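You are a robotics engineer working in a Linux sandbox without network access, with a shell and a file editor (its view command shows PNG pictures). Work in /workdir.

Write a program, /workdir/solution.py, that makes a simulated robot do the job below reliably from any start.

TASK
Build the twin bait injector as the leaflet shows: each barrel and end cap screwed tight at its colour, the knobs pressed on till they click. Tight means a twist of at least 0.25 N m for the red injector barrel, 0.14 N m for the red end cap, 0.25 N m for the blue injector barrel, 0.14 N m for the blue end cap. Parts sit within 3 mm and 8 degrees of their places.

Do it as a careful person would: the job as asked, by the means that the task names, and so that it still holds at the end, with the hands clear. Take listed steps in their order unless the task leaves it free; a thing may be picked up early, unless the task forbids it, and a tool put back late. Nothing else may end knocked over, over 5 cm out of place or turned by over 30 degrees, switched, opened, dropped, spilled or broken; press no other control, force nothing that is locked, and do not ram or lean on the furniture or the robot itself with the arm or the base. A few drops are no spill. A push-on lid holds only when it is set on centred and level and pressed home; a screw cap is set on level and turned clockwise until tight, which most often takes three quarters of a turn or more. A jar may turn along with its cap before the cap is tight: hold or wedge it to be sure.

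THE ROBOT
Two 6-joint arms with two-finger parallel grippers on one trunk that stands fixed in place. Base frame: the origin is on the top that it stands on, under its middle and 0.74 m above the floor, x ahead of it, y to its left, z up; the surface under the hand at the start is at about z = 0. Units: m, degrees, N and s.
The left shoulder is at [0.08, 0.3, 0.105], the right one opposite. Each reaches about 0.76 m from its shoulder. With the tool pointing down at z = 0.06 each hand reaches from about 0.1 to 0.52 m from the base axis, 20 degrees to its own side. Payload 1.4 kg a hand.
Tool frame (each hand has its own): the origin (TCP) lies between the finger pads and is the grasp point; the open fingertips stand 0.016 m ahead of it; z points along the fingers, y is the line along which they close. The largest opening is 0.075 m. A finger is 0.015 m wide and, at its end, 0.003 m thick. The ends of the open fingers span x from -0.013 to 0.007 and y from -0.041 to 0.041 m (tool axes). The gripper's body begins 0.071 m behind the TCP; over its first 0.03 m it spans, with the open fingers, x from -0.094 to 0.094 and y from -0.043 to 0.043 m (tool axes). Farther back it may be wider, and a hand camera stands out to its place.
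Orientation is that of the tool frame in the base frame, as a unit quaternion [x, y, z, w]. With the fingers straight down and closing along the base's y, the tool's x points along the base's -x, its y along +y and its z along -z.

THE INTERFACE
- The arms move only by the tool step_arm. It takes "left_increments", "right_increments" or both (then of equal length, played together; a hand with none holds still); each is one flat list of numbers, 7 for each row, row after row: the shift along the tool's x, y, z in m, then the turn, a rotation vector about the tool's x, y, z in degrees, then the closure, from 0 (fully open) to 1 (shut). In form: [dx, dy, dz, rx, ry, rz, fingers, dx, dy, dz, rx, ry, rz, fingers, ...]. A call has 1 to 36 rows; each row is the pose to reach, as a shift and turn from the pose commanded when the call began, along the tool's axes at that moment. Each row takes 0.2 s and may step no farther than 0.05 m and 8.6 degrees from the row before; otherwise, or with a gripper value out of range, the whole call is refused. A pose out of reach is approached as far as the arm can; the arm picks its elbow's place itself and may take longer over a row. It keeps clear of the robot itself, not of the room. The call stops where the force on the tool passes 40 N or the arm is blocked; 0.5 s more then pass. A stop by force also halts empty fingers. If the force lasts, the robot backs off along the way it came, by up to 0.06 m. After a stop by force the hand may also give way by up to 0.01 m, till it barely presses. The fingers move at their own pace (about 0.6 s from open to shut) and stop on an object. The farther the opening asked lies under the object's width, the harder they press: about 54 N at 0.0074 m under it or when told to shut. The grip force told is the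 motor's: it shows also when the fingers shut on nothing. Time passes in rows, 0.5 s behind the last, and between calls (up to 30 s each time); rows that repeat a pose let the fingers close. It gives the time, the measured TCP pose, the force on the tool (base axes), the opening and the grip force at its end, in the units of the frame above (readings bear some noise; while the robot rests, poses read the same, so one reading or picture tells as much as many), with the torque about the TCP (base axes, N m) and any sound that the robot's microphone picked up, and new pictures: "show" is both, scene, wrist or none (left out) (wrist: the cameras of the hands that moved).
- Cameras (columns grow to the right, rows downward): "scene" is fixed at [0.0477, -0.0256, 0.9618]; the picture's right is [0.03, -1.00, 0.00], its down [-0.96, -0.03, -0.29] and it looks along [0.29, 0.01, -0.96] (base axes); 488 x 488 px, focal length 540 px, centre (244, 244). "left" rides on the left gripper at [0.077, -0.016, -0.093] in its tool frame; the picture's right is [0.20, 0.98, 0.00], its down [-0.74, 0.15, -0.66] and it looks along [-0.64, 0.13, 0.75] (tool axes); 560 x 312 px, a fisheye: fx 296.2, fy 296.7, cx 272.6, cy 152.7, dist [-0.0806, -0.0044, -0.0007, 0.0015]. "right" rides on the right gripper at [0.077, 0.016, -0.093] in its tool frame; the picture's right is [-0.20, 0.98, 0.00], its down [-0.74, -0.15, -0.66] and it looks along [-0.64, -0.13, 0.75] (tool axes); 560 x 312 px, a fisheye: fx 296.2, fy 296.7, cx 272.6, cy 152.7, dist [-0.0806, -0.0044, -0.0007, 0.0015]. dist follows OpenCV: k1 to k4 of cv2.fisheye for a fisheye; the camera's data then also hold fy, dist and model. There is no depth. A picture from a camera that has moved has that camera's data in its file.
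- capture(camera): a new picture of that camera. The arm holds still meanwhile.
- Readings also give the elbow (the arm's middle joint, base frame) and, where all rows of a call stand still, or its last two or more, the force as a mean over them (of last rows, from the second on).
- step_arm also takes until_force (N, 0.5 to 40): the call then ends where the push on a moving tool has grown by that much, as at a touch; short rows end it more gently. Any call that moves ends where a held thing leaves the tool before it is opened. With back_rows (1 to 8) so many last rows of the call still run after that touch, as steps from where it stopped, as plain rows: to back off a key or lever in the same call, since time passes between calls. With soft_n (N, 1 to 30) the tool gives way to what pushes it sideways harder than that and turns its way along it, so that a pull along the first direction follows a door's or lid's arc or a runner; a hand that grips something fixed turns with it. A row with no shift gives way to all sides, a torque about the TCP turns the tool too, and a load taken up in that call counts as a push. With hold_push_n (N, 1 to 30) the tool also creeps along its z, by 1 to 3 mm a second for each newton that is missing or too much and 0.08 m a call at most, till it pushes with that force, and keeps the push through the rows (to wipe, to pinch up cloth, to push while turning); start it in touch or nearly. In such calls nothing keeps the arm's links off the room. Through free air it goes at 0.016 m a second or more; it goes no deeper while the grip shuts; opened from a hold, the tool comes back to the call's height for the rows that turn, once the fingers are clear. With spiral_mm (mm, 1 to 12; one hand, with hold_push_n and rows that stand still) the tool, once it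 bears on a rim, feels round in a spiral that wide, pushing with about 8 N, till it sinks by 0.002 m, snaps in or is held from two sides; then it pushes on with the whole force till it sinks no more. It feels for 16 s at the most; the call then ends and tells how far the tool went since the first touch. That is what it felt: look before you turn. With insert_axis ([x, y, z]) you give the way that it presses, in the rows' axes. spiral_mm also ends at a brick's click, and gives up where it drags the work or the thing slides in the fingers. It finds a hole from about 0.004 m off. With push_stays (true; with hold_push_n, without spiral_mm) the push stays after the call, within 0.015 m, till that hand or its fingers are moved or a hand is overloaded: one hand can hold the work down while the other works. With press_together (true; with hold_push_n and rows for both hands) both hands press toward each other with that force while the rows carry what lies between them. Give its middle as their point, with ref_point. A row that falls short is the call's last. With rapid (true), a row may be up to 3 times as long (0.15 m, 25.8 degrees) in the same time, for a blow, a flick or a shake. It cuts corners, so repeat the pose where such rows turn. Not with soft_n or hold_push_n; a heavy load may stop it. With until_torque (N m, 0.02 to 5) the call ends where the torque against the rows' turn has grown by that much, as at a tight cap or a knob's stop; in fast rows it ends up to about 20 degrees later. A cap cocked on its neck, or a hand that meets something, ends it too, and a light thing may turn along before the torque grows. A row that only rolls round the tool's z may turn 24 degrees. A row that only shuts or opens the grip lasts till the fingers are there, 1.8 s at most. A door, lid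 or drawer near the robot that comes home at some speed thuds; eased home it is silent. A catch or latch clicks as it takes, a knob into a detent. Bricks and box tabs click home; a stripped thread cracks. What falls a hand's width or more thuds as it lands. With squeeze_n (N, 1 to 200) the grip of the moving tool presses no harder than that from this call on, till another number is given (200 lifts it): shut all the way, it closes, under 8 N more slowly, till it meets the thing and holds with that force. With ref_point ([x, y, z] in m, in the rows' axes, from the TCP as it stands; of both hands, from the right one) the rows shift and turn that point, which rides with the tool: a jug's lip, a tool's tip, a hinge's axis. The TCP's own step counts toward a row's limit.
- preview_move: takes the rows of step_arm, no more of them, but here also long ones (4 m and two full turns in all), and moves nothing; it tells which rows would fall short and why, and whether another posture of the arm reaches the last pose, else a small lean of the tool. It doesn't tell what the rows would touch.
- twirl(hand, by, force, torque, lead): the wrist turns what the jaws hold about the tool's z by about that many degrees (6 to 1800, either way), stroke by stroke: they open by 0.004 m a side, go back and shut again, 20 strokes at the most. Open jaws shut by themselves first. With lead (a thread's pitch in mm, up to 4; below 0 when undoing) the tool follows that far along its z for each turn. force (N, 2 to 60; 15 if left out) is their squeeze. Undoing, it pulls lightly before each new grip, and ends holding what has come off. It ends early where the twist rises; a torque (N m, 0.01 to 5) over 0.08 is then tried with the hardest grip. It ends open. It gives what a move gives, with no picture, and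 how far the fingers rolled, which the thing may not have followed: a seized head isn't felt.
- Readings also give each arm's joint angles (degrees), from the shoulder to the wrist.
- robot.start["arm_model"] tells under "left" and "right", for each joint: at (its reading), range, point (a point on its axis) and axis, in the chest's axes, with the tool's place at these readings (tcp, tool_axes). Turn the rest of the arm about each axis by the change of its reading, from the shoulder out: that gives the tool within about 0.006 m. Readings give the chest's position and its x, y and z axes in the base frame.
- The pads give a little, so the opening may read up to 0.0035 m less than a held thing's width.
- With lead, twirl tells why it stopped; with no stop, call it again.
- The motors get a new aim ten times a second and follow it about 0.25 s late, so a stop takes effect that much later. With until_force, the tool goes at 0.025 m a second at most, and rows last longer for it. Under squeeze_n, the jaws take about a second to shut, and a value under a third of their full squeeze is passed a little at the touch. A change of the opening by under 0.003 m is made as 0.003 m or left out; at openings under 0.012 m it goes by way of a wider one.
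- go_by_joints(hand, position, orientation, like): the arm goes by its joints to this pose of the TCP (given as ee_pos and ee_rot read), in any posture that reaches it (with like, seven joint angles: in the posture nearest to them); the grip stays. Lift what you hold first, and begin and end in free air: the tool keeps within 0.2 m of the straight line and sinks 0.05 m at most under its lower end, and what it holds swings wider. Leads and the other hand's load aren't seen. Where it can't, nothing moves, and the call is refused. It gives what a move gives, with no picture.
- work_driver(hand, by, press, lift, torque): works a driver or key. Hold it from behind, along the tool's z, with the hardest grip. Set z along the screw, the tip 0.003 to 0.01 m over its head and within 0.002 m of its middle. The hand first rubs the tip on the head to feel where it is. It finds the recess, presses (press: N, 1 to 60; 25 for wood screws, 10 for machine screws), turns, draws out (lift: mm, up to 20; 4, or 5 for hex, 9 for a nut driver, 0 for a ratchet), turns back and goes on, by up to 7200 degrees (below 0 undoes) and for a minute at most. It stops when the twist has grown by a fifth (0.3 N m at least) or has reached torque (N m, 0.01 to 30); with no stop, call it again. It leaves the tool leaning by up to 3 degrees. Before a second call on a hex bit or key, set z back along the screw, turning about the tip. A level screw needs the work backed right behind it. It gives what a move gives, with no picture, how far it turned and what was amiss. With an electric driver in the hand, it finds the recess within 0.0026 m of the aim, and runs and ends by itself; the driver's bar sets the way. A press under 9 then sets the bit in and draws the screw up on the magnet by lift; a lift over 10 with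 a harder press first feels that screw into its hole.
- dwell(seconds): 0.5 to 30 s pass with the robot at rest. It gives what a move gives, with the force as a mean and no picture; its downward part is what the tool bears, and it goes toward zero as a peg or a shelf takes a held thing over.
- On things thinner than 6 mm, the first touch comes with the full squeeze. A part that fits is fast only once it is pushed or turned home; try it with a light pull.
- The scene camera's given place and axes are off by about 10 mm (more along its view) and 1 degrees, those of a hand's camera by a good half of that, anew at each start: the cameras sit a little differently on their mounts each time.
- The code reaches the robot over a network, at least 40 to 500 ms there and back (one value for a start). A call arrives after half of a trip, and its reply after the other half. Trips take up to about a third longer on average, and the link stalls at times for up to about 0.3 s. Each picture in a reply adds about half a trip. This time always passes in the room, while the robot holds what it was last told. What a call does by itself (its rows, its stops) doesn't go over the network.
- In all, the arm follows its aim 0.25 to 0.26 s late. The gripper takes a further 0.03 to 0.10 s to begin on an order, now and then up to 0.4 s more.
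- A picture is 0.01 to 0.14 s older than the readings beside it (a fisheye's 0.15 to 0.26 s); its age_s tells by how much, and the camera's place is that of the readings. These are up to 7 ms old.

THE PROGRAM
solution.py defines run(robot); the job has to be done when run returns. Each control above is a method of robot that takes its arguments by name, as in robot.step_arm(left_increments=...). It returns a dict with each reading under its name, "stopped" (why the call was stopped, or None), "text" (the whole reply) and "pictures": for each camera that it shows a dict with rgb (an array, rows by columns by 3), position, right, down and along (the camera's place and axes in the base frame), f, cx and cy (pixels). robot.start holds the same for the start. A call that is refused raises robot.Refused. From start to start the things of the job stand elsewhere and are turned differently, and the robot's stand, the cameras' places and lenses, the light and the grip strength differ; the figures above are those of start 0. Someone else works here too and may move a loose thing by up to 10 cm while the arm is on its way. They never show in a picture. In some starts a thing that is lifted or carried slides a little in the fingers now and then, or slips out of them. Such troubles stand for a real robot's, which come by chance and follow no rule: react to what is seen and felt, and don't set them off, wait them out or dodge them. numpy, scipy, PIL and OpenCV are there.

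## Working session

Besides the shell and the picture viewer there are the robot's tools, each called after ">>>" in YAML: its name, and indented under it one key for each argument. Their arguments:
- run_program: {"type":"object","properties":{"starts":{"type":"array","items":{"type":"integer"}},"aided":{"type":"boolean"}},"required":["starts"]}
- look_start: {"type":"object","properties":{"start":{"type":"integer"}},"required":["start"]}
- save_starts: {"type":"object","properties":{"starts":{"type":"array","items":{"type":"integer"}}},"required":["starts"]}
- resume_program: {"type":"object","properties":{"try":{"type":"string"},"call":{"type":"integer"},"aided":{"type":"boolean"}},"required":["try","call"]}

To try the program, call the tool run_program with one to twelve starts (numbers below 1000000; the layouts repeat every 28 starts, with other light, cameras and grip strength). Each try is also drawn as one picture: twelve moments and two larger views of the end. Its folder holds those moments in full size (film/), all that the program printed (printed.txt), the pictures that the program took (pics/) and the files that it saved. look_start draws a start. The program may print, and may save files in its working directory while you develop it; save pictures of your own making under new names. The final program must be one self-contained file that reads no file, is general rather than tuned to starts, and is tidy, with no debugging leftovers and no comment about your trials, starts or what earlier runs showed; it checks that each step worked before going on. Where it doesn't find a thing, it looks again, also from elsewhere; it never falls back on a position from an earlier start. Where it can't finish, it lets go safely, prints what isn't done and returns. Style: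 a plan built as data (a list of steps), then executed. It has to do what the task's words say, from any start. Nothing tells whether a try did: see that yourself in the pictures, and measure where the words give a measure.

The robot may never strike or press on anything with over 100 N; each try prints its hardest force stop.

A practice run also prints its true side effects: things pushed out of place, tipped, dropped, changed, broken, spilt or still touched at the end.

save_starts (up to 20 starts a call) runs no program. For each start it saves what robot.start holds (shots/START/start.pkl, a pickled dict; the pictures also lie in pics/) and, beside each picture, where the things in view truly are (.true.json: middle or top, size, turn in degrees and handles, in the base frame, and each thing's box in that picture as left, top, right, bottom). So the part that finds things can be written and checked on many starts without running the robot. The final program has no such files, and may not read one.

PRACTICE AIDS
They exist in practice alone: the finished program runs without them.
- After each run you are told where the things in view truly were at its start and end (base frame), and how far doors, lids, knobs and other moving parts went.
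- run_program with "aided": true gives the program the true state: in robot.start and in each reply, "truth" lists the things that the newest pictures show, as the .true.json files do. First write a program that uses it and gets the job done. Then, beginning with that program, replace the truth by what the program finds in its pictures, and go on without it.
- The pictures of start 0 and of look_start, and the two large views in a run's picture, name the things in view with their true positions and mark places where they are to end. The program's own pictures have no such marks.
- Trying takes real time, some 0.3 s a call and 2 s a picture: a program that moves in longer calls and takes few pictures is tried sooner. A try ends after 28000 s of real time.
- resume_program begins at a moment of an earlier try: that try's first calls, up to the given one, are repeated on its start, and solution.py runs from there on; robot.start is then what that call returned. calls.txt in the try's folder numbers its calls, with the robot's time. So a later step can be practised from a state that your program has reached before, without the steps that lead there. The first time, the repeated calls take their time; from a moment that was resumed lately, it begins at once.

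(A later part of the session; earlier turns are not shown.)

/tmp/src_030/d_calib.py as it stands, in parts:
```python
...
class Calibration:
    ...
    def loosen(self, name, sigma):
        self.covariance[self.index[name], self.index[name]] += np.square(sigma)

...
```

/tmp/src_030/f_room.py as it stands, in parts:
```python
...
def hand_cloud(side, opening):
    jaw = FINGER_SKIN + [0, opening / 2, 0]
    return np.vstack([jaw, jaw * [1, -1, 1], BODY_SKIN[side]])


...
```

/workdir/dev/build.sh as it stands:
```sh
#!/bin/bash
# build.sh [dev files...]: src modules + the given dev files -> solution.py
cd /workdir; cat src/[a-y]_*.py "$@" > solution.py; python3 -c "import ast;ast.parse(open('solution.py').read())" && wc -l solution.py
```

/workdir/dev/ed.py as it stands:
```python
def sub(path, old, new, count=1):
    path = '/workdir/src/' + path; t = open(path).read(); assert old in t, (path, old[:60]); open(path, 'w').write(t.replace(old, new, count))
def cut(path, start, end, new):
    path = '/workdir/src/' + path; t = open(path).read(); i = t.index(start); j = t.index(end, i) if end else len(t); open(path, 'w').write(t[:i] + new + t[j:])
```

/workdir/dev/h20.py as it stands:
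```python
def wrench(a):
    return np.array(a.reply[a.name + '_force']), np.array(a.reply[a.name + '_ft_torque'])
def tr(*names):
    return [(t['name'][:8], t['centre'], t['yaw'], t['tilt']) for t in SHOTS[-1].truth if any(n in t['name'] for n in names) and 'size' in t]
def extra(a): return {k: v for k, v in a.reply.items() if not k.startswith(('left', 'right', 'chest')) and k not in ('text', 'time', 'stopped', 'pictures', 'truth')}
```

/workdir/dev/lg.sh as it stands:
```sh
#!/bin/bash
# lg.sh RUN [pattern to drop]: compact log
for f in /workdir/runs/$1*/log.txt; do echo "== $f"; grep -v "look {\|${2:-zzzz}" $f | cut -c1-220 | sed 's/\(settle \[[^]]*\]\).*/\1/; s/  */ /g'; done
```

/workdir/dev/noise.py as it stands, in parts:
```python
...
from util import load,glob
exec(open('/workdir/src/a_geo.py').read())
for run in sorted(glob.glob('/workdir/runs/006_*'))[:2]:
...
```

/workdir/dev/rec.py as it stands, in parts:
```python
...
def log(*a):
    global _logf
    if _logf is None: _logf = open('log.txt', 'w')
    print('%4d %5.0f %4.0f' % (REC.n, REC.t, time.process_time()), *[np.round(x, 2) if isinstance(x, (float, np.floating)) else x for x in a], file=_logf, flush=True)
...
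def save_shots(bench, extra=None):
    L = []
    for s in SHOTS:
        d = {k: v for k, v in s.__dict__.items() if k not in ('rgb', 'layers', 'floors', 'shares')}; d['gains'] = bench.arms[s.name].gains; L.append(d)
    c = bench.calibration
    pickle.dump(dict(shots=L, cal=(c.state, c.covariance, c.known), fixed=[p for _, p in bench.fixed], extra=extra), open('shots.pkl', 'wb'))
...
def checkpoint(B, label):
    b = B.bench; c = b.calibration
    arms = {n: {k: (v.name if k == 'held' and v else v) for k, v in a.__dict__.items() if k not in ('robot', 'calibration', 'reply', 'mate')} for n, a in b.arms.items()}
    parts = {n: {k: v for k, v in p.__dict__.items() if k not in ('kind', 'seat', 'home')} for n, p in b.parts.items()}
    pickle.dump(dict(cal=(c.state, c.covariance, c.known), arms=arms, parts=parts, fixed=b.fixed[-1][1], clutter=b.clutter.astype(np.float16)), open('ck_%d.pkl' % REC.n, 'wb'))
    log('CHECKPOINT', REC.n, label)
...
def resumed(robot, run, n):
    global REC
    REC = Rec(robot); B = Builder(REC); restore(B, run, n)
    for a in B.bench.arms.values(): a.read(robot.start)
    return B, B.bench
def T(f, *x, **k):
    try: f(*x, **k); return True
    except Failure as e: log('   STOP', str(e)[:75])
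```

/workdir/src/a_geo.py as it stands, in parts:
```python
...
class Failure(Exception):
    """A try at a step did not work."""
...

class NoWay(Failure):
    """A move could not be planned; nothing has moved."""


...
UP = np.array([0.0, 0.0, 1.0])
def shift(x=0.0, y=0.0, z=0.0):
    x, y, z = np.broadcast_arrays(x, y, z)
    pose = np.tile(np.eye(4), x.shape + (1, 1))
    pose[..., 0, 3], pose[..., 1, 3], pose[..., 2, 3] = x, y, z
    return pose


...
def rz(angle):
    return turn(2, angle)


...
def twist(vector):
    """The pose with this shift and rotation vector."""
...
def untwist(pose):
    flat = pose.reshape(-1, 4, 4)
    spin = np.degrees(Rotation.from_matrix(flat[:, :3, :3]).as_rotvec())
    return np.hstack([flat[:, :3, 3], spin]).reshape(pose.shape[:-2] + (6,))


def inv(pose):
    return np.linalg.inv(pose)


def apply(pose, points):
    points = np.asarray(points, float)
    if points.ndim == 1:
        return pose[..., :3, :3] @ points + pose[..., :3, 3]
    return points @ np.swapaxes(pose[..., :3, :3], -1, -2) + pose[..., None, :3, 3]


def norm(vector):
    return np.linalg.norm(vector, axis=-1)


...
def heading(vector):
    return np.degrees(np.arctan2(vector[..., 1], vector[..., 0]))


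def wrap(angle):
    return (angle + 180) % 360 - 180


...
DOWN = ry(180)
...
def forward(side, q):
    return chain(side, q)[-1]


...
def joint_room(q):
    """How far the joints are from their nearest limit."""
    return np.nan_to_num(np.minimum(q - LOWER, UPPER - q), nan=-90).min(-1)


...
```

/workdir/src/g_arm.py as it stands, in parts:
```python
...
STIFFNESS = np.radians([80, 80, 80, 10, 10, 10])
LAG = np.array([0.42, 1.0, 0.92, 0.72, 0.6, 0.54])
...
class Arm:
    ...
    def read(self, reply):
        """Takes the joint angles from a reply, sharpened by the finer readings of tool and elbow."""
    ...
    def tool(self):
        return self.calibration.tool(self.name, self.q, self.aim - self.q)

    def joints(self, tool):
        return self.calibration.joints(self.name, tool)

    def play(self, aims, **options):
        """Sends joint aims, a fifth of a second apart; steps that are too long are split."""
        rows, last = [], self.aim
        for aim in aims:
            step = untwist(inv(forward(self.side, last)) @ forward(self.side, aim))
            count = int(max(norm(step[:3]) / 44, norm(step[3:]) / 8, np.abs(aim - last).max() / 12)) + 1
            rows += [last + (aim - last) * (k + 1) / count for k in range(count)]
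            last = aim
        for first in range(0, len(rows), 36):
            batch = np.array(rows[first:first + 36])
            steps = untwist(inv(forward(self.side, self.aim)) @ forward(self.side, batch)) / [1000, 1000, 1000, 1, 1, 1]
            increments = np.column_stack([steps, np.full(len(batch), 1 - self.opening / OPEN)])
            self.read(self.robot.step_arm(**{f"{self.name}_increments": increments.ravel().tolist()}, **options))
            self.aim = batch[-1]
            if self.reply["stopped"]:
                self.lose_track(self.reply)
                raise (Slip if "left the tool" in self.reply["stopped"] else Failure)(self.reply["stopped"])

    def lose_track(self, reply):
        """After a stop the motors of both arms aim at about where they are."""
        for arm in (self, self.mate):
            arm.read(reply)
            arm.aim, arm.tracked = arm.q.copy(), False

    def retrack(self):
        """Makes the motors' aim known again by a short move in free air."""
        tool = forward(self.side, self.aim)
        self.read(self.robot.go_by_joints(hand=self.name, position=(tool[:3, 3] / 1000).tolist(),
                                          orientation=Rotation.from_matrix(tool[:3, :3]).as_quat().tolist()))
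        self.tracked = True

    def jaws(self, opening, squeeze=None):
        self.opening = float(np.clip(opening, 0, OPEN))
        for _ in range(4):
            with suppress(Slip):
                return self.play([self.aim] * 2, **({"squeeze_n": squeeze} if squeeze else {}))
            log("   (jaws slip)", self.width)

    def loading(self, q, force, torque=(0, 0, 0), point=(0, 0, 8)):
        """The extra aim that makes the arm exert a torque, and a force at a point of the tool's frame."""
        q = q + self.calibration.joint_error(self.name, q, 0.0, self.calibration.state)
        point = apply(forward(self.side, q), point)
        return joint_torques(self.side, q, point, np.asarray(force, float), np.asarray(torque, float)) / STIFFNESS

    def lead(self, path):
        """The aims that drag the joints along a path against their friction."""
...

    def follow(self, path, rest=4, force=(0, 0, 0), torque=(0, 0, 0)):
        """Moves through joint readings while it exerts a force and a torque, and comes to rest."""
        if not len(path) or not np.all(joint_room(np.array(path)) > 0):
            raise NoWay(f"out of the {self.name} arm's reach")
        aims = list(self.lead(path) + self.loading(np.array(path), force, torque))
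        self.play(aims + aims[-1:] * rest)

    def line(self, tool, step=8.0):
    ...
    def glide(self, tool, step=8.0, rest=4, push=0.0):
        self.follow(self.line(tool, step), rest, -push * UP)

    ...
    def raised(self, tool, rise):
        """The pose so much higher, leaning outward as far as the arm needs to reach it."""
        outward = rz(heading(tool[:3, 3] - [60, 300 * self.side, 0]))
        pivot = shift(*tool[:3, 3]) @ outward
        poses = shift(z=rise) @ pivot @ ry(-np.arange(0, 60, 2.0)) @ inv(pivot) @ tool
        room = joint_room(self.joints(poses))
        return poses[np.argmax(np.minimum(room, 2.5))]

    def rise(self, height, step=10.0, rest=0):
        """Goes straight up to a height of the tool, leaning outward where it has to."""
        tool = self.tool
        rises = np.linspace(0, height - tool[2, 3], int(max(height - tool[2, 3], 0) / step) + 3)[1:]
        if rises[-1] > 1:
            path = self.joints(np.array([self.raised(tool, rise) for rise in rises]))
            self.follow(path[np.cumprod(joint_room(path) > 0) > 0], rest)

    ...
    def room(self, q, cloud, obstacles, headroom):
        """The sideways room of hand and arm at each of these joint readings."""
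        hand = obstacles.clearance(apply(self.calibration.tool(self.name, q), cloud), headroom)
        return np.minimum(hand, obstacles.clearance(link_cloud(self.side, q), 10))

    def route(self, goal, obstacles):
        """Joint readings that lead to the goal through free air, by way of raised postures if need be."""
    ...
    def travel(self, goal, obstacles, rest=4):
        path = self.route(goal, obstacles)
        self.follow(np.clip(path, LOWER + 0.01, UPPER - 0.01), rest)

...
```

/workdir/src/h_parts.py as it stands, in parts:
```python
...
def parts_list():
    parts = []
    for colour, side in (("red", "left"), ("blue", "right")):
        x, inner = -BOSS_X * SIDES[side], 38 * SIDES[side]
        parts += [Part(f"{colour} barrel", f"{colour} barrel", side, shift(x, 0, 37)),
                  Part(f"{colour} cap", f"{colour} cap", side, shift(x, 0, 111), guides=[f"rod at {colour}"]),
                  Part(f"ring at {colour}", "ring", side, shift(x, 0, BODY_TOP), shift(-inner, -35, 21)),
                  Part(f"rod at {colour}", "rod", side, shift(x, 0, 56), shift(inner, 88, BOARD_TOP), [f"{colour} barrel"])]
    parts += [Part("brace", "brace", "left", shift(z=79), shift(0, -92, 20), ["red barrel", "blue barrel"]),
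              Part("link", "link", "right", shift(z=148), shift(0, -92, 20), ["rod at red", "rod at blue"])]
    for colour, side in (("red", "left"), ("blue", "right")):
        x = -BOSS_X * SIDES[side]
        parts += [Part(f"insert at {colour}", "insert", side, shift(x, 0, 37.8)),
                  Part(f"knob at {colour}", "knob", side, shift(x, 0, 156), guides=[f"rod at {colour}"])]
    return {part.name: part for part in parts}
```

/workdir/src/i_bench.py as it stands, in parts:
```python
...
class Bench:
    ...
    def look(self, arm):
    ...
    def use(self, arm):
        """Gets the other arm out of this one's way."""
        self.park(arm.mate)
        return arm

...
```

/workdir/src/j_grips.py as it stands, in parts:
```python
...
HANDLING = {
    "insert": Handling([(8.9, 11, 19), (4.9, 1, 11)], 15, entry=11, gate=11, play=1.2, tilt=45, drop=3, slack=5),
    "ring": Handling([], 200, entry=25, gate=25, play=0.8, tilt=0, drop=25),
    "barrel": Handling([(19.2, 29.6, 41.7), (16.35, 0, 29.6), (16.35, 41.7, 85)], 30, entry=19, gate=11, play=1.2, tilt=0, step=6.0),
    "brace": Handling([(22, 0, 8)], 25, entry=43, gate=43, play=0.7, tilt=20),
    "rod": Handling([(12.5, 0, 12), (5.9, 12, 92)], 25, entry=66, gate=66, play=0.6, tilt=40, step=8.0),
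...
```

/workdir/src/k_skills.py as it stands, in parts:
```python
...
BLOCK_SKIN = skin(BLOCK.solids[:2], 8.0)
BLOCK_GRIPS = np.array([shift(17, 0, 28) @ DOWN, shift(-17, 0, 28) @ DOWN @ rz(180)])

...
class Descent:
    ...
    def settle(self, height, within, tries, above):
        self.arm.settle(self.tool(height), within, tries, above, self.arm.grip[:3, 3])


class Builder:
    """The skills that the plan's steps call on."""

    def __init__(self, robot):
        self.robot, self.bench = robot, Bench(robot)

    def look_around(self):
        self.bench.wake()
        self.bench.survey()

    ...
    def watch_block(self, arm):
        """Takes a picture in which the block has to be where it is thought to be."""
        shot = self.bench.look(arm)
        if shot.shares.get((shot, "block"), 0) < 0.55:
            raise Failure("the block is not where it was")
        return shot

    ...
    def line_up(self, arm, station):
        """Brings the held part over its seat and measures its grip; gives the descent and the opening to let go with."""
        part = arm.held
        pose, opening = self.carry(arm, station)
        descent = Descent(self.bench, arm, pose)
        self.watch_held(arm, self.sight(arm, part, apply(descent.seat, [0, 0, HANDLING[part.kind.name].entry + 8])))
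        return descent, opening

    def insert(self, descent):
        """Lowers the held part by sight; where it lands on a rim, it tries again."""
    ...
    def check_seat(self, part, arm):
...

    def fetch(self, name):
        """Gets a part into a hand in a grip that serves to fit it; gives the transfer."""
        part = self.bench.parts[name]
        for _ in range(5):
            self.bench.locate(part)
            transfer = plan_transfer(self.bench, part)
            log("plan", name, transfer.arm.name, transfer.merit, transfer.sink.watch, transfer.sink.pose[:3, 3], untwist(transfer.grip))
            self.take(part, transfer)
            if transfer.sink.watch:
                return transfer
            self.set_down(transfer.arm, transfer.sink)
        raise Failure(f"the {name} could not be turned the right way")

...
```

```bash
cd /workdir; cat src/f_room.py; python3 - <<'EOF'
import sys; sys.path.insert(0,'dev')
from ed import *
sub('src/g_arm.py', '''    def follow(self, path, rest=4, force=(0, 0, 0), torque=(0, 0, 0)):
        """Moves through joint readings while it exerts a force and a torque, and comes to rest."""
        if not len(path) or not np.all(joint_room(np.array(path)) > 0):
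            raise NoWay(f"out of the {self.name} arm's reach")
        aims = list(self.lead(path) + self.loading(np.array(path), force, torque))
        self.play(aims + aims[-1:] * rest)
''', '''    def follow(self, path, rest=4, force=(0, 0, 0), **options):
        """Moves through joint readings while it exerts a force, and comes to rest."""
        if not len(path) or not np.all(joint_room(np.array(path)) > 0):
            raise NoWay(f"out of the {self.name} arm's reach")
        aims = list(self.lead(path) + self.loading(np.array(path), force))
        self.play(aims + aims[-1:] * rest, **options)
''')
EOF
cat > dev/e22.py <<'EOF'
def run(robot):
    B, b = resumed(robot, '038_start24', 248)
    try:
        a = b.arms['left']; p = b.parts['red barrel']; z = 101.5; lo, hi = -62, 172
        def pose(yaw): return shift(*(b.block @ p.seat)[:2, 3], z) @ rz(-yaw) @ DOWN @ shift(x=-0.5)
        def roll(): return lo - 30 + (-heading(-a.tool[:3, 0]) - lo + 30) % 360
        def swing(to): a.follow(a.joints(pose(np.linspace(roll(), to, int(abs(to - roll()) / 7.5) + 3)[1:])), rest=3)
        a.jaws(0, 25)
        for stroke in range(8):
            try:
                a.follow(a.joints(pose(np.arange(roll() + 4, hi, 7.0))), rest=0, force=-2 * UP, until_torque=0.1)
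                log('free', roll(), a.aim - a.q, wrench(a))
            except Failure as e:
                log('STOP', e, roll(), untwist(inv(pose(roll())) @ a.tool), wrench(a), a.width); b.look(a); log(tr('red inj', 'block'))
                T(a.jaws, 44); a.retrack(); a.mate.retrack(); log('retracked', untwist(inv(pose(roll())) @ a.tool), a.aim - a.q)
                swing(45); b.look(a); checkpoint(B, 'pre-tight'); a.jaws(0, 200); r0 = roll(); t0 = a.tool; log(a.q, tr('red inj', 'block'))
                for tq in (.2, .3, .4, .4, .5, .5, .5, .6, .6, .6, .7, .7, .7, .8, .8, .9, .9):
                    here, ahead = a.joints(t0 @ rz(roll() - r0 + np.array([0, 5])))
                    sense = np.clip((ahead - here) / 0.15, -1, 1)
                    a.play([here + sense * LAG + a.loading(here, -10 * UP, -tq * UP)] * 3)
                    b.look(a); log(tq, untwist(inv(t0) @ a.tool), a.aim - a.q, *wrench(a), [t[1:] for t in tr('red inj', 'block')], a.reply['text'].split('chest axes')[1][55:])
                    if roll() - r0 > 12: break
                break
            T(a.jaws, 44); swing(lo); a.jaws(0, 25)
    except Exception: log(traceback.format_exc()[-300:])
    save_shots(b)
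EOF
dev/build.sh dev/rec.py dev/h20.py dev/e22.py
```

```text
# ---------------------------------------------------------------- keeping clear


class Obstacles:
    """A height map of the table top, widened by each of several margins."""
    MARGINS = (0, 1, 2, 4, 7, 11, 16)

    def __init__(self, things, clutter, widened=True):
        heights = clutter.copy()
        for shape, pose in things:
            for solid in shape.solids:
                self.draw(heights, apply(pose, solid) - [*CORNER, 0])
        self.maps = [heights]
        for step in np.diff(self.MARGINS) if widened else ():
            disc = norm(np.moveaxis(np.indices((2 * step + 1,) * 2), 0, -1) - step) < step + 0.3
            self.maps.append(cv2.dilate(self.maps[-1], disc.astype(np.uint8)))

    def draw(self, heights, corners):
        low = np.clip(corners[:, :2].min(0).astype(int), 0, EXTENT - 1)
        high = np.clip(corners[:, :2].max(0).astype(int) + 2, 1, EXTENT)
        patch = heights[low[0]:high[0], low[1]:high[1]]
        cells = np.argwhere(np.ones(patch.shape)) + low
        outline = ConvexHull(corners[:, :2]).equations
        inside = (cells @ outline[:, :2].T + outline[:, 2]).max(1) < 0.3
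        roofs = np.unique(ConvexHull(corners).equations.round(4), axis=0)
        roofs = roofs[roofs[:, 2] > 0.02]
        top = (-(cells @ roofs[:, :2].T + roofs[:, 3] - 0.4) / roofs[:, 2]).min(1)
        np.maximum(patch, (np.minimum(top, corners[:, 2].max()) * inside).reshape(patch.shape), out=patch)

    def cells(self, points):
        x, y = (np.clip(points[..., axis] - CORNER[axis] + 0.5, 0, EXTENT[axis] - 1).astype(np.int32)
                for axis in (0, 1))
        return x * EXTENT[1] + y

    def height(self, points, margin=0):
        return self.maps[self.MARGINS.index(margin)].ravel()[self.cells(points)]

    def clearance(self, clouds, headroom):
        """The sideways room of each cloud of points, when lowered by the headroom; -1 where it has none."""
        cells, z = self.cells(clouds).ravel(), (clouds[..., 2] - headroom).ravel()
        room, close = np.full(len(clouds), float(self.MARGINS[-1])), np.arange(len(cells))
        for heights, less in zip(self.maps[::-1], self.MARGINS[-2::-1] + (-1,)):
            close = close[z[close] < heights.ravel()[cells[close]]]
            room[close // clouds.shape[1]] = less
        return room


def hand_cloud(side, opening):
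    jaw = FINGER_SKIN + [0, opening / 2, 0]
    return np.vstack([jaw, jaw * [1, -1, 1], BODY_SKIN[side]])


def link_cloud(side, q):
    frames = chain(side, q)
    return np.concatenate([apply(frames[link], points) for link, points in LINK_SKINS.items()], -2)
2177 solution.pyTraceback (most recent call last):
  File "<stdin>", line 3, in <module>
  File "/workdir/dev/ed.py", line 2, in sub
    path = '/workdir/src/' + path; t = open(path).read(); assert old in t, (path, old[:60]); open(path, 'w').write(t.replace(old, new, count))
                                       ~~~~^^^^^^
FileNotFoundError: [Errno 2] No such file or directory: '/workdir/src/src/g_arm.py'
```

>>> resume_program:
  try: "038_start24"
  call: 248
  aided: true

```text
start 24: the program ran to its end; ended at 591 s after 1 calls; force stops 0; side effects: twin barrel red is still touched; picture: runs/040_start24/film.png
truly, at the start (base frame, m): blending block middle [0.288, 0.044, 0.024], turned -152.0 degrees; nozzle insert middle [0.24, 0.371, 0.01], turned -84.0 degrees; seal ring middle [0.274, 0.301, 0.023], turned -90.0 degrees; plunger rod middle [0.397, 0.225, 0.067], turned -90.0 degrees; barrel brace middle [0.217, 0.264, 0.024], turned -90.0 degrees; nozzle insert middle [0.31, -0.145, 0.01], turned 46.0 degrees; seal ring middle [0.236, -0.294, 0.023], turned -86.0 degrees; plunger rod middle [0.354, -0.21, 0.067], turned -86.0 degrees; link bar middle [0.177, -0.259, 0.024], turned -86.0 degrees; red injector barrel middle [0.397, 0.301, 0.055], turned -90.0 degrees; red end cap middle [0.313, 0.367, 0.008], turned 126.0 degrees; push knob middle [0.342, 0.266, 0.023], turned 98.0 degrees; blue injector barrel middle [0.38, -0.304, 0.031], turned -167.0 degrees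; blue end cap middle [0.312, -0.34, 0.015], turned -160.0 degrees; push knob middle [0.249, -0.124, 0.012], turned 174.0 degrees; injector parts board middle [0.309, 0.263, 0.012], turned -90.0 degrees
truly, at the end (base frame, m): blending block middle [0.229, 0.026, 0.024], turned -90.0 degrees; seal ring middle [0.229, 0.06, 0.036], turned -168.0 degrees; plunger rod middle [0.397, 0.225, 0.067], turned -90.0 degrees; barrel brace middle [0.217, 0.263, 0.024], turned -90.0 degrees; nozzle insert middle [0.228, -0.007, 0.048], turned 60.0 degrees; seal ring middle [0.229, -0.008, 0.036], turned -65.0 degrees; plunger rod middle [0.354, -0.21, 0.067], turned -86.0 degrees; link bar middle [0.176, -0.259, 0.024], turned -86.0 degrees; red injector barrel middle [0.229, 0.06, 0.083], turned -126.0 degrees; red end cap middle [0.313, 0.367, 0.008], turned 126.0 degrees; blue injector barrel middle [0.38, -0.304, 0.031], turned -167.0 degrees; blue end cap middle [0.312, -0.34, 0.015], turned -160.0 degrees; push knob middle [0.249, -0.124, 0.012], turned 174.0 degrees; injector parts board middle [0.309, 0.263, 0.012], turned -90.0 degrees; injector parts board middle [0.268, -0.254, 0.012], turned -86.0 degrees; leaflet middle [0.555, 0.026, 0.133], turned -87.0 degrees
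```

```bash
cd /workdir; dev/lg.sh 040 | sed "s/'blending', //; s/'red inje', //"
```

```text
== /workdir/runs/040_start24/log.txt
 249 591 1 y", line 2162, in run
 a.follow(a.joints(pose(np.arange(roll() + 4, hi, 7.0))), rest=0, force=-2 * UP, until_torque=0.1)
 ~~~~~~~~^^^^^^^^^^^^^^^^^^^^^^^^^^^^^^^^^^^^^^^^^^^^^^^^^^^^^^^^^^^^^^^^^^^^^^^^^^^^^^^^^^^^^^^^^
TypeError: Arm.follow() got an unexpected keyword argument 'until_torque'
```

```bash
cd /workdir; python3 - <<'EOF'
import sys; sys.path.insert(0,'dev')
from ed import *
sub('g_arm.py', '''    def follow(self, path, rest=4, force=(0, 0, 0), torque=(0, 0, 0)):
        """Moves through joint readings while it exerts a force and a torque, and comes to rest."""
        if not len(path) or not np.all(joint_room(np.array(path)) > 0):
            raise NoWay(f"out of the {self.name} arm's reach")
        aims = list(self.lead(path) + self.loading(np.array(path), force, torque))
        self.play(aims + aims[-1:] * rest)
''', '''    def follow(self, path, rest=4, force=(0, 0, 0), **options):
        """Moves through joint readings while it exerts a force, and comes to rest."""
        if not len(path) or not np.all(joint_room(np.array(path)) > 0):
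            raise NoWay(f"out of the {self.name} arm's reach")
        aims = list(self.lead(path) + self.loading(np.array(path), force))
        self.play(aims + aims[-1:] * rest, **options)
''')
EOF
dev/build.sh dev/rec.py dev/h20.py dev/e22.py
```

```text
2177 solution.py
```

>>> resume_program:
  try: "038_start24"
  call: 248
  aided: true

```text
start 24: the program ran to its end; ended at 616 s after 23 calls; force stops 0; side effects: twin barrel red is still touched; picture: runs/041_start24/film.png
truly, at the start (base frame, m): blending block middle [0.288, 0.044, 0.024], turned -152.0 degrees; nozzle insert middle [0.24, 0.371, 0.01], turned -84.0 degrees; seal ring middle [0.274, 0.301, 0.023], turned -90.0 degrees; plunger rod middle [0.397, 0.225, 0.067], turned -90.0 degrees; barrel brace middle [0.217, 0.264, 0.024], turned -90.0 degrees; nozzle insert middle [0.31, -0.145, 0.01], turned 46.0 degrees; seal ring middle [0.236, -0.294, 0.023], turned -86.0 degrees; plunger rod middle [0.354, -0.21, 0.067], turned -86.0 degrees; link bar middle [0.177, -0.259, 0.024], turned -86.0 degrees; red injector barrel middle [0.397, 0.301, 0.055], turned -90.0 degrees; red end cap middle [0.313, 0.367, 0.008], turned 126.0 degrees; push knob middle [0.342, 0.266, 0.023], turned 98.0 degrees; blue injector barrel middle [0.38, -0.304, 0.031], turned -167.0 degrees; blue end cap middle [0.312, -0.34, 0.015], turned -160.0 degrees; push knob middle [0.249, -0.124, 0.012], turned 174.0 degrees; injector parts board middle [0.309, 0.263, 0.012], turned -90.0 degrees
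truly, at the end (base frame, m): blending block middle [0.229, 0.026, 0.024], turned -90.0 degrees; seal ring middle [0.229, 0.06, 0.036], turned -168.0 degrees; plunger rod middle [0.397, 0.225, 0.067], turned -90.0 degrees; barrel brace middle [0.217, 0.263, 0.024], turned -90.0 degrees; nozzle insert middle [0.228, -0.007, 0.048], turned 60.0 degrees; seal ring middle [0.229, -0.008, 0.036], turned -65.0 degrees; plunger rod middle [0.354, -0.21, 0.067], turned -86.0 degrees; link bar middle [0.176, -0.259, 0.024], turned -86.0 degrees; red injector barrel middle [0.229, 0.06, 0.083], turned -147.0 degrees; red end cap middle [0.313, 0.367, 0.008], turned 126.0 degrees; push knob middle [0.342, 0.266, 0.023], turned 98.0 degrees; blue injector barrel middle [0.38, -0.304, 0.031], turned -167.0 degrees; blue end cap middle [0.312, -0.34, 0.015], turned -160.0 degrees; push knob middle [0.249, -0.124, 0.012], turned 174.0 degrees; injector parts board middle [0.309, 0.263, 0.012], turned -90.0 degrees; injector parts board middle [0.268, -0.254, 0.012], turned -86.0 degrees
```

```bash
cd /workdir; dev/lg.sh 041 | sed "s/'blending', //; s/'red inje', //"
```

```text
== /workdir/runs/041_start24/log.txt
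 250 593 2 STOP stopped in row 4 (left hand): the torque grew by the amount asked; the commanded pose is now the measured one -55.59 [-0.58 -0.34 0.82 -0.52 -0.08 -0. ] (array([ 0.3, -2.1, 1.5]), array([-0.14, -0
 251 593 2 [([0.229, 0.026, 0.024], -90.0, 0), ([0.229, 0.06, 0.083], -132.0, 0)]
 254 596 2 retracked [-1.02 -0.2 0.78 -0.72 -0.02 -0. ] [-0.07 0.08 -0.09 -0.15 0.1 -0.98]
 256 601 2 CHECKPOINT 256 pre-tight
 257 603 2 [-53.95 14.83 92.97 72.37 0.6 8.68] [([0.229, 0.026, 0.024], -90.0, 0), ([0.229, 0.06, 0.083], -132.0, 0)]
 259 604 3 0.2 [-0.68 -0.09 0.51 0.05 -0.08 0.82] [-0.31 2.44 0.63 -2.41 0.54 -0.89] [-1.7 2.4 8.4] [ 0.02 -0.04 0.05] [([0.229, 0.026, 0.024], -90.0, 0), ([0.229, 0.06, 0.083], -133.0, 0)] 1.0]]
 261 606 3 0.3 [-0.75 -0.14 0.58 0.04 -0.03 2.27] [-0.29 2.29 0.79 -2.47 0.52 -0.92] [-1.6 3.4 8.5] [ 0. -0.07 0.07] [([0.229, 0.026, 0.024], -90.0, 0), ([0.229, 0.06, 0.083], -134.0, 0)] 1.0]]
 263 608 3 0.4 [-0.69 -0.28 0.45 -0.03 -0.09 4.22] [-0.26 2.22 0.9 -2.47 0.41 -1.12] [0.5 2. 8.1] [0.06 0.04 0.07] [([0.229, 0.026, 0.024], -90.0, 0), ([0.229, 0.06, 0.083], -136.0, 0)] 1.0]]
 265 610 3 0.4 [-0.59 -0.28 0.39 0.03 -0.09 6.31] [-0.27 2.09 1.06 -2.5 0.41 -0.96] [-0.5 -0.5 8.3] [0.15 0.01 0.05] [([0.229, 0.026, 0.024], -90.0, 0), ([0.229, 0.06, 0.083], -138.0, 0)] 1.0]]
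 267 612 3 0.5 [-0.42 -0.42 0.3 0. -0.14 9.14] [-0.22 2. 1.19 -2.49 0.31 -0.94] [0.2 0.8 7.8] [0.16 0.05 0.09] [([0.229, 0.026, 0.024], -90.0, 0), ([0.229, 0.06, 0.083], -141.0, 0)] 1.0]]
 269 614 4 0.5 [-0.52 -0.37 0.34 -0. -0.11 11.85] [-0.24 1.73 1.5 -2.57 0.22 -1.03] [ 0.8 -1. 10.2] [0.13 0. 0.05] [([0.229, 0.026, 0.024], -90.0, 0), ([0.229, 0.06, 0.083], -144.0, 0)] 1.0]]
 271 616 4 0.5 [-0.54 0.05 0.34 -0.07 -0.11 14.65] [-0.26 1.52 1.73 -2.61 0.06 -0.92] [-0.6 -1.4 8.8] [ 0.13 -0.15 0.06] [([0.229, 0.026, 0.024], -90.0, 0), ([0.229, 0.06, 0.083], -147.0, 0)] 1.0]]
```

```bash
cd /workdir; python3 - <<'EOF'
t=open('dev/e22.py').read()
t=t.replace("                a.follow(a.joints(pose(np.arange(roll() + 4, hi, 7.0)))", "                a.follow(a.joints(pose(roll() + np.array([1., 2.5]))), rest=1, force=-2 * UP); log('pre', a.aim - a.q, wrench(a)[1])\n                a.follow(a.joints(pose(np.arange(roll() + 4, hi, 7.0)))").replace('until_torque=0.1','until_torque=0.13').replace("log('STOP', e,", "log('STOP', str(e)[:20],").replace(", a.reply['text'].split('chest axes')[1][55:]", ", a.reply['text'].split('chest axes')[1][62:]").replace("a.aim - a.q, *wrench(a), [t[1:]", "(a.aim - a.q)[5], *wrench(a), [t[1:]")
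open('dev/e22.py','w').write(t)
EOF
dev/build.sh dev/rec.py dev/h20.py dev/e22.py
```

```text
2178 solution.py
```

>>> resume_program:
  try: "038_start24"
  call: 248
  aided: true

```text
start 24: the program ran to its end; ended at 686 s after 54 calls; force stops 0; side effects: twin barrel red is still touched; picture: runs/042_start24/film.png
truly, at the start (base frame, m): blending block middle [0.288, 0.044, 0.024], turned -152.0 degrees; nozzle insert middle [0.24, 0.371, 0.01], turned -84.0 degrees; seal ring middle [0.274, 0.301, 0.023], turned -90.0 degrees; plunger rod middle [0.397, 0.225, 0.067], turned -90.0 degrees; barrel brace middle [0.217, 0.264, 0.024], turned -90.0 degrees; nozzle insert middle [0.31, -0.145, 0.01], turned 46.0 degrees; seal ring middle [0.236, -0.294, 0.023], turned -86.0 degrees; plunger rod middle [0.354, -0.21, 0.067], turned -86.0 degrees; link bar middle [0.177, -0.259, 0.024], turned -86.0 degrees; red injector barrel middle [0.397, 0.301, 0.055], turned -90.0 degrees; red end cap middle [0.313, 0.367, 0.008], turned 126.0 degrees; push knob middle [0.342, 0.266, 0.023], turned 98.0 degrees; blue injector barrel middle [0.38, -0.304, 0.031], turned -167.0 degrees; blue end cap middle [0.312, -0.34, 0.015], turned -160.0 degrees; push knob middle [0.249, -0.124, 0.012], turned 174.0 degrees; injector parts board middle [0.309, 0.263, 0.012], turned -90.0 degrees
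truly, at the end (base frame, m): blending block middle [0.229, 0.026, 0.024], turned -90.0 degrees; seal ring middle [0.229, 0.06, 0.036], turned -168.0 degrees; plunger rod middle [0.397, 0.225, 0.067], turned -90.0 degrees; barrel brace middle [0.217, 0.263, 0.024], turned -90.0 degrees; nozzle insert middle [0.228, -0.007, 0.048], turned 60.0 degrees; seal ring middle [0.229, -0.008, 0.036], turned -66.0 degrees; plunger rod middle [0.354, -0.21, 0.067], turned -86.0 degrees; link bar middle [0.176, -0.259, 0.024], turned -86.0 degrees; red injector barrel middle [0.229, 0.06, 0.08], turned -80.0 degrees; red end cap middle [0.313, 0.367, 0.008], turned 126.0 degrees; push knob middle [0.342, 0.266, 0.023], turned 98.0 degrees; blue injector barrel middle [0.38, -0.304, 0.031], turned -167.0 degrees; blue end cap middle [0.312, -0.34, 0.015], turned -160.0 degrees; push knob middle [0.249, -0.124, 0.012], turned 174.0 degrees; injector parts board middle [0.309, 0.263, 0.012], turned -90.0 degrees; injector parts board middle [0.268, -0.254, 0.012], turned -86.0 degrees
```

```bash
cd /workdir; dev/lg.sh 042 | sed "s/'blending', //; s/'red inje', //"
```

```text
== /workdir/runs/042_start24/log.txt
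 250 592 1 pre [ 0.23 1.31 -0.72 0.87 -0.15 -0.68] [-0.08 -0.19 0.07]
 251 600 1 free 165.77 [ 0.36 -0.76 0.94 0.16 -0.82 -2.91] (array([ 1. , -0.8, 1. ]), array([-0.16, -0.18, 0.05]))
 255 613 1 pre [ 0.1 1.23 -0.6 0.76 -0.18 -0.56] [-0.13 -0.22 0.06]
 256 623 1 free 165.88 [ 0.36 -0.82 1.02 0.06 -0.79 -2.65] (array([ 0.7, -2.8, 2.6]), array([0. , 0.1 , 0.04]))
 260 636 1 pre [ 0.21 1.31 -0.77 0.9 -0.25 -0.83] [ 0.01 -0.19 0.11]
 261 643 2 STOP stopped in row 33 (l 150.18 [-0.83 0.2 2.27 -0.75 -0.38 -0. ] (array([ 0.1, 1.9, -0.2]), array([ 0.22, 0.11, -0.41])) 31.5
 262 643 2 [([0.229, 0.026, 0.024], -90.0, 0), ([0.229, 0.06, 0.08], -74.0, 0)]
 265 647 2 retracked [-0.07 0.59 2.3 -0.87 -0.36 -0. ] [-0.1 -0.28 0.29 0.1 -0.04 -1.68]
 267 651 2 CHECKPOINT 267 pre-tight
 268 653 2 [-53.66 14.78 93.57 72.28 0.57 8.62] [([0.229, 0.026, 0.024], -90.0, 0), ([0.229, 0.06, 0.08], -73.0, 0)]
 270 654 2 0.2 [-0.8 -0.46 0.63 0.07 -0.09 0.08] -1.59 [-2.4 2.6 7.6] [-0.06 -0.09 0.19] [([0.229, 0.026, 0.024], -90.0, 0), ([0.229, 0.06, 0.08], -73.0, 0)] 
 272 656 2 0.3 [-0.83 -0.42 0.46 0.07 -0.08 0.26] -2.06 [-3.1 3.2 7.4] [-0.17 -0.23 0.19] [([0.229, 0.026, 0.024], -90.0, 0), ([0.229, 0.06, 0.08], -73.0, 0)] 
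 274 658 2 0.4 [-0.81 -0.48 0.41 0.05 -0.09 0.56] -2.55 [-1.7 2.4 6.7] [-0.04 -0.21 0.35] [([0.229, 0.026, 0.024], -90.0, 0), ([0.229, 0.06, 0.08], -74.0, 0)] 
 276 660 3 0.4 [-0.78 -0.48 0.33 0.12 -0.07 0.83] -2.53 [-2.3 0.1 7.7] [ 0.15 -0.18 0.32] [([0.229, 0.026, 0.024], -90.0, 0), ([0.229, 0.06, 0.08], -74.0, 0)] 
 278 662 3 0.5 [-0.8 -0.38 0.32 0.08 -0.09 1.12] -3.09 [-2.4 2.8 7. ] [ 0.05 -0.22 0.41] [([0.229, 0.026, 0.024], -90.0, 0), ([0.229, 0.06, 0.08], -74.0, 0)] 
 280 664 3 0.5 [-0.87 -0.51 0.42 0.05 0. 1.54] -3.0 [-2.9 1.2 6.5] [ 0.11 -0.22 0.39] [([0.229, 0.026, 0.024], -90.0, 0), ([0.229, 0.06, 0.08], -75.0, 0)] 
 282 666 3 0.5 [-0.76 -0.43 0.13 0.11 -0.13 1.82] -3.09 [-1.6 -0.9 10. ] [ 0.26 -0.19 0.43] [([0.229, 0.026, 0.024], -90.0, 0), ([0.229, 0.06, 0.08], -75.0, 0)] 
 284 668 3 0.6 [-0.83 -0.51 0.31 0.07 -0.06 2.69] -3.18 [-1.8 -0.9 7.3] [ 0.26 -0.16 0.4 ] [([0.229, 0.026, 0.024], -90.0, 0), ([0.229, 0.06, 0.08], -76.0, 0)] 
 286 670 4 0.6 [-0.82 -0.48 0.23 0.07 -0.06 3.34] -3.36 [-2.6 -0.7 8.2] [ 0.26 -0.13 0.47] [([0.229, 0.026, 0.024], -90.0, 0), ([0.229, 0.06, 0.08], -76.0, 0)] 
 288 672 4 0.6 [-0.78 -0.59 0.2 0.07 -0.08 3.93] -3.42 [-0.9 -0.8 9.5] [ 0.24 -0.14 0.52] [([0.229, 0.026, 0.024], -90.0, 0), ([0.229, 0.06, 0.08], -77.0, 0)] 
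 290 674 4 0.7 [-0.89 -0.49 0.19 0.06 -0.12 4.71] -3.83 [-0.7 -0.9 9.8] [ 0.21 -0.12 0.55] [([0.229, 0.026, 0.024], -90.0, 0), ([0.229, 0.06, 0.08], -77.0, 0)] 
 292 676 4 0.7 [-0.82 -0.49 0.22 0.07 -0.09 5.3 ] -3.99 [-0.6 -0.8 9.6] [ 0.16 -0.04 0.55] [([0.229, 0.026, 0.024], -90.0, 0), ([0.229, 0.06, 0.08], -78.0, 0)] 
 294 677 4 0.7 [-0.82 -0.47 0.2 0.07 -0.11 5.82] -4.03 [ 1.3 -0.4 10.2] [ 0.12 -0.01 0.61] [([0.229, 0.026, 0.024], -90.0, 0), ([0.229, 0.06, 0.08], -78.0, 0)] 
 296 679 4 0.8 [-0.96 -0.44 0.26 0.08 -0.15 6.91] -4.11 [ 0. -0.3 10.5] [0.07 0.03 0.57] [([0.229, 0.026, 0.024], -90.0, 0), ([0.229, 0.06, 0.08], -79.0, 0)] 
 298 681 5 0.8 [-1.06 -0.4 0.21 0.05 -0.2 8.25] -3.89 [-0.2 -0.6 9.8] [0.08 0.01 0.59] [([0.229, 0.026, 0.024], -90.0, 0), ([0.229, 0.06, 0.08], -79.0, 0)] 
 300 683 5 0.9 [-1.59 -0.53 0.18 0.06 -0.34 10.66] -3.54 [-0.2 -0.3 9.7] [0.01 0.04 0.47] [([0.229, 0.026, 0.024], -90.0, 0), ([0.229, 0.06, 0.08], -79.0, 0)] 
 302 685 5 0.9 [-2.08 -0.7 0.4 0.02 -0.45 13.75] -2.99 [ 2. -2.4 11.8] [0.06 0.06 0.39] [([0.229, 0.026, 0.024], -90.0, 0), ([0.229, 0.06, 0.08], -80.0, 0)] 
```

```bash
cd /workdir; python3 - <<'EOF'
import sys; sys.path.insert(0,'dev')
from ed import *
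sub('a_geo.py', '''class NoWay(Failure):''', '''class Resistance(Failure):
    """A turning move was stopped by the torque against it."""


class NoWay(Failure):''')
sub('g_arm.py', '''            if self.reply["stopped"]:
                self.lose_track(self.reply)
                raise (Slip if "left the tool" in self.reply["stopped"] else Failure)(self.reply["stopped"])
''', '''            reason = self.reply["stopped"]
            if reason:
                self.lose_track(self.reply)
                raise (Slip if "left the tool" in reason else Resistance if "torque grew" in reason else Failure)(reason)
''')
sub('g_arm.py', '''        """Makes the motors' aim known again by a short move in free air."""
        tool = forward(self.side, self.aim)
        self.read(self.robot.go_by_joints(hand=self.name, position=(tool[:3, 3] / 1000).tolist(),
                                          orientation=Rotation.from_matrix(tool[:3, :3]).as_quat().tolist()))
        self.tracked = True
''', '''        """Makes the motors' aim known again, if it is not, by a short move in free air."""
        if not self.tracked:
            tool = forward(self.side, self.aim)
            self.read(self.robot.go_by_joints(hand=self.name, position=(tool[:3, 3] / 1000).tolist(),
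                                              orientation=Rotation.from_matrix(tool[:3, :3]).as_quat().tolist()))
            self.tracked = True
''')
sub('g_arm.py', '''        path = self.route(goal, obstacles)
''', '''        self.retrack()
        path = self.route(goal, obstacles)
''')
sub('h_parts.py', 'side, shift(x, 0, 37)),', 'side, shift(x, 0, 37.3)),')
sub('k_skills.py', '''class Builder:
''', '''class Thread:
    """The poses of a hand that turns a part about the axis of its seat, by their clockwise roll."""

    def __init__(self, bench, arm, part):
        self.bench, self.arm, self.part = bench, arm, part
        self.opening = 2 * HANDLING[part.kind.name].bands[-1][0] + 11
        self.upright = shift(z=SCREWING_HEIGHTS[part.kind.name]) @ DOWN @ shift(x=-0.5)
        self.hold = self.upright
        rolls = np.arange(-360, 360, 3.0)
        q = arm.joints(self.tools(rolls))
        sound = joint_room(q) > 8
        obstacles = bench.obstacles(part, *(bench.parts[name] for name in part.guides))
        sound[sound] = arm.room(q[sound], hand_cloud(arm.side, self.opening), obstacles, 4) >= 7
        runs = [run[sound[run]] for run in np.split(np.arange(len(rolls)), np.flatnonzero(~sound))]
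        run = max(runs, key=len)
        if len(run) < 15:
            raise NoWay(f"the {arm.name} hand has no room to turn the {part.name}")
        self.first, self.last = rolls[run[[0, -1]]]
        self.easiest = rolls[run[np.abs(q[run[:-6], 5]).argmin()]]

    @property
    def axis(self):
        return shift(*(self.bench.block @ self.part.seat)[:3, 3])

    @property
    def roll(self):
        middle = (self.first + self.last) / 2
        return middle + wrap(-heading(-self.arm.tool[:3, 0]) - middle)

    def tools(self, rolls):
        return self.axis @ rz(-np.asarray(rolls)) @ self.hold

    def path(self, roll):
        return self.arm.joints(self.tools(np.linspace(self.roll, roll, int(abs(roll - self.roll) / 7.2) + 3)[1:]))

    def keep_grip(self):
        """Takes the way in which the fingers hold the part now as the hold to turn it with."""
        place = apply(inv(self.axis @ rz(-self.roll)), self.arm.tool[:3, 3])
        self.hold = shift(place[0], 0, place[2]) @ DOWN

    def release(self):
        self.arm.jaws(self.opening)
        self.arm.held, self.hold = None, self.upright
        self.arm.retrack()

    def grip(self, roll, squeeze):
        """Rolls the open fingers round the part and closes them on it."""
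        self.arm.follow(self.path(roll), rest=3)
        self.bench.calibration.loosen("block", (0.5, 0.5, 0.4))
        self.bench.look(self.arm)
        if norm(self.arm.tool[:3, 3] - self.tools(roll)[:3, 3]) > 1.5:
            self.arm.settle(self.tools(roll), 1.0, 3)
        self.arm.jaws(0, squeeze)
        if abs(self.arm.width - self.opening + 11.5) > 3:
            raise Failure(f"the {self.part.name} was not gripped for turning")
        self.keep_grip()

    def stroke(self):
        """Turns the part as far as the hand can; false if the twist rises first."""
        try:
            self.arm.follow(self.path(self.roll + 2.5), rest=1, force=-2 * UP)
            self.arm.follow(self.path(self.last), rest=0, force=-2 * UP, until_torque=0.13)
        except (Resistance, Slip):
            return False
        return True

    def tighten(self, twist):
        """Leans on the part and strains the wrist to well over this twist; true if the part withstands it."""
        arm, borne = self.arm, []
        for share in (1.2, 1.8) + (2.4,) * 6:
            here, ahead = arm.joints(self.tools(self.roll + np.array([0, 5])))
            with suppress(Slip):
                arm.play([here + np.clip((ahead - here) / 0.15, -1, 1) * LAG + arm.loading(here, -10 * UP, -share * twist * UP)] * 3)
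            if not arm.tracked:
                break
            borne.append((arm.q[5] - arm.aim[5] - LAG[5]) * STIFFNESS[5] / twist)
            log("   tighten", share, borne[-1], self.roll, arm.reply[arm.name + "_ft_torque"], arm.reply["text"].split("chest axes")[1][62:])
            if sum(np.array(borne) > 1.7) >= 2:
                break
        return sum(np.array(borne) > 1.35) >= 2


class Builder:
''')
sub('k_skills.py', '''BLOCK_GRIPS = ''', '''SCREWING_HEIGHTS = {"barrel": 66.0, "cap": 16.0}
BLOCK_GRIPS = ''')
sub('k_skills.py', '''    def fetch(self, name):''', '''    def screw(self, arm, part, twist):
        """Turns a part clockwise, stroke by stroke, until it withstands the twist."""
        bench, turned = self.bench, 0
        thread = Thread(bench, bench.use(arm), part)
        log("screw", part.name, thread.first, thread.last, thread.easiest, thread.roll)
        if arm.held:
            thread.keep_grip()
            if thread.first - 20 < thread.roll < thread.last - 10:
                thread.stroke()
            thread.release()
        else:
            arm.opening = thread.opening
            tool = thread.tools(thread.first)
            arm.travel(arm.joints(arm.raised(tool, 35)), bench.obstacles(part, *(bench.parts[name] for name in part.guides)))
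            self.watch_block(arm)
            arm.glide(tool, step=5)
        while turned < 2000:
            thread.grip(thread.first, 25)
            free = thread.stroke()
            turned += max(thread.roll - thread.first, 100)
            log("  stroke", free, thread.roll, turned, untwist(inv(thread.tools(thread.roll)) @ arm.tool))
            thread.release()
            if not free:
                thread.grip(thread.easiest, 200)
                tight = thread.tighten(twist)
                arm.play([arm.q] * 2)
                thread.release()
                if tight:
                    arm.rise(arm.tool[2, 3] + 45, step=6, rest=4)
                    return
        raise Failure(f"the {part.name} does not get tight")

    def fetch(self, name):''')
EOF
cat > dev/e23.py <<'EOF'
def run(robot):
    B, b = resumed(robot, '036_start24', 229)
    try:
        a = b.arms['left']; p = a.held
        B.screw(a, p, .25); B.check_seat(p, a); log(tr('red inj', 'block')); b.use(a); checkpoint(B, 'red barrel tight')
        t = B.fetch('blue barrel'); a = t.arm; p = a.held; checkpoint(B, 'fetched'); d, op = B.line_up(a, t.sink); B.insert(d)
        a.glide(d.tool(-1), step=2, push=2); b.look(a); log('TRUTH', d.height, tr('blue inj'))
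        B.screw(a, p, .25); B.check_seat(p, a); log(tr('inj', 'block')); b.use(a); checkpoint(B, 'blue barrel tight')
    except Exception: log(traceback.format_exc()[-600:])
    save_shots(b)
EOF
dev/build.sh dev/rec.py dev/h20.py dev/e23.py
```

```text
2283 solution.py
```

>>> resume_program:
  try: "036_start24"
  call: 229
  aided: true

```text
start 24: the program ran to its end; ended at 770 s after 95 calls; force stops 0; side effects: none; picture: runs/043_start24/film.png
truly, at the start (base frame, m): blending block middle [0.288, 0.044, 0.024], turned -152.0 degrees; nozzle insert middle [0.24, 0.371, 0.01], turned -84.0 degrees; seal ring middle [0.274, 0.301, 0.023], turned -90.0 degrees; plunger rod middle [0.397, 0.225, 0.067], turned -90.0 degrees; barrel brace middle [0.217, 0.264, 0.024], turned -90.0 degrees; nozzle insert middle [0.31, -0.145, 0.01], turned 46.0 degrees; seal ring middle [0.236, -0.294, 0.023], turned -86.0 degrees; plunger rod middle [0.354, -0.21, 0.067], turned -86.0 degrees; link bar middle [0.177, -0.259, 0.024], turned -86.0 degrees; red injector barrel middle [0.397, 0.301, 0.055], turned -90.0 degrees; red end cap middle [0.313, 0.367, 0.008], turned 126.0 degrees; push knob middle [0.342, 0.266, 0.023], turned 98.0 degrees; blue injector barrel middle [0.38, -0.304, 0.031], turned -167.0 degrees; blue end cap middle [0.312, -0.34, 0.015], turned -160.0 degrees; push knob middle [0.249, -0.124, 0.012], turned 174.0 degrees; injector parts board middle [0.309, 0.263, 0.012], turned -90.0 degrees
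truly, at the end (base frame, m): blending block middle [0.229, 0.026, 0.024], turned -90.0 degrees; seal ring middle [0.229, 0.06, 0.036], turned -168.0 degrees; plunger rod middle [0.397, 0.225, 0.067], turned -90.0 degrees; barrel brace middle [0.217, 0.263, 0.024], turned -90.0 degrees; nozzle insert middle [0.228, -0.007, 0.048], turned 60.0 degrees; seal ring middle [0.229, -0.008, 0.036], turned -65.0 degrees; plunger rod middle [0.354, -0.21, 0.067], turned -86.0 degrees; link bar middle [0.176, -0.259, 0.024], turned -86.0 degrees; red injector barrel middle [0.228, 0.06, 0.08], turned -76.0 degrees; red end cap middle [0.313, 0.367, 0.008], turned 126.0 degrees; push knob middle [0.342, 0.266, 0.023], turned 98.0 degrees; blue injector barrel middle [0.286, -0.503, 0.043], turned 161.0 degrees; blue end cap middle [0.312, -0.34, 0.015], turned -160.0 degrees; push knob middle [0.249, -0.124, 0.012], turned 174.0 degrees; blue t-shirt middle [0.304, 0.537, 0.03], its own corners (two of the hem, then the upper outer ends) [[0.338, 0.65, 0.003], [0.246, 0.542, 0.002], [0.261, 0.528, 0.014], [0.379, 0.576, 0.001]], the middle of its top edge [0.275, 0.474, 0.005], 19% lying open; injector parts board middle [0.268, -0.254, 0.012], turned -86.0 degrees
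```

```bash
cd /workdir; dev/lg.sh 043 settle
```

```text
== /workdir/runs/043_start24/log.txt
 229 545 1 screw red barrel -63.0 171.0 54.0 -20.18
 240 583 2 stroke True 168.99 231.99 [-0.35 0.24 1.34 -0.5 -0.09 -0. ]
 248 602 2 stroke False -46.92 331.99 [-0.59 -0.24 0.43 -0.88 -0.1 -0. ]
 254 612 2 tighten 1.2 0.31 55.41 [0.18, 0.07, 0.04] 
 255 614 2 tighten 1.8 0.21 57.96 [0.11, 0.05, 0.07] 
 256 615 2 tighten 2.4 0.36 61.35 [0.08, 0.11, 0.09] 
 257 616 2 tighten 2.4 0.24 64.88 [0.25, 0.12, 0.1] 
 258 618 2 tighten 2.4 0.31 68.35 [0.05, 0.07, 0.07] 
 259 619 2 tighten 2.4 0.35 71.69 [-0.1, -0.01, 0.06] 
 260 621 2 tighten 2.4 0.39 75.05 [-0.25, -0.13, 0.06] 
 261 622 2 tighten 2.4 0.24 78.65 [0.21, 0.19, 0.07] 
 268 641 3 stroke True 168.75 563.74 [ 0.4 -0.12 1.53 -0.48 -0.04 -0. ]
 275 664 3 stroke True 168.84 795.58 [ 0.59 0.02 1.87 -0.25 -0.13 -0. ]
 282 684 3 stroke False 95.34 953.92 [ 0.76 0.25 1.25 -0.52 -0.2 -0. ]
 290 699 3 tighten 1.2 0.88 54.54 [0.1, 0.01, 0.21] 
 291 700 3 tighten 1.8 0.78 56.19 [0.04, 0.04, 0.23] 
 292 702 3 tighten 2.4 1.49 57.69 [0.0, -0.01, 0.35] 
 293 703 3 tighten 2.4 1.7 58.86 [0.06, -0.03, 0.43] 
 294 704 3 tighten 2.4 1.88 59.72 [0.05, 0.05, 0.42] 
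 295 706 3 tighten 2.4 1.94 60.42 [0.14, 0.02, 0.47] 
 300 712 3 check red barrel 0.84 [ 0.47 0.19 0.63 0.2 -0.44 -0.11]
 300 712 3 [('blending', [0.229, 0.026, 0.024], -90.0, 0), ('red inje', [0.228, 0.06, 0.08], -76.0, 0)]
 300 712 3 CHECKPOINT 300 red barrel tight
 306 725 5 inspect blue barrel 2 0.69 0.44 [ 406.58 -276.45 34.39] 97.67 -132.52
 306 725 5 plan blue barrel right -5.51 False [ 278. -506. 0.5] [ 55.06 0. 42.5 -0. -120. -0. ]
 308 731 6 take blue barrel 0.75 [-0.22 0.59 -2.09] [-2.79 1.07 0.89]
 312 742 6 gripped 32.3 28.9 32.7 [ 0.09 0. 0.71 0. -0.08 0. ]
 314 745 6 held 0.7 [-1.45 0.18 -0.57 1.01 -0.11 0.19]
 317 753 6 held 0.76 [-1.31 0.33 0.02 0.07 1.22 -0.01]
 324 770 7 "solution.py", line 1026, in follow
 self.play(aims + aims[-1:] * rest, **options)
 ~~~~~~~~~^^^^^^^^^^^^^^^^^^^^^^^^^^^^^^^^^^^^
 File "solution.py", line 2257, in _pl
 q0, a0, t0 = self.q.copy(), self.aim.copy(), REC.t; _play(self, aims, **o)
 ~~~~~^^^^^^^^^^^^^^^^^
 File "solution.py", line 982, in play
 raise (Slip if "left the tool" in reason else Resistance if "torque grew" in reason else Failure)(reason)
<run_path>.Failure: stopped in row 4 (right hand): the arm was blocked; the commanded pose is now the measured one
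```

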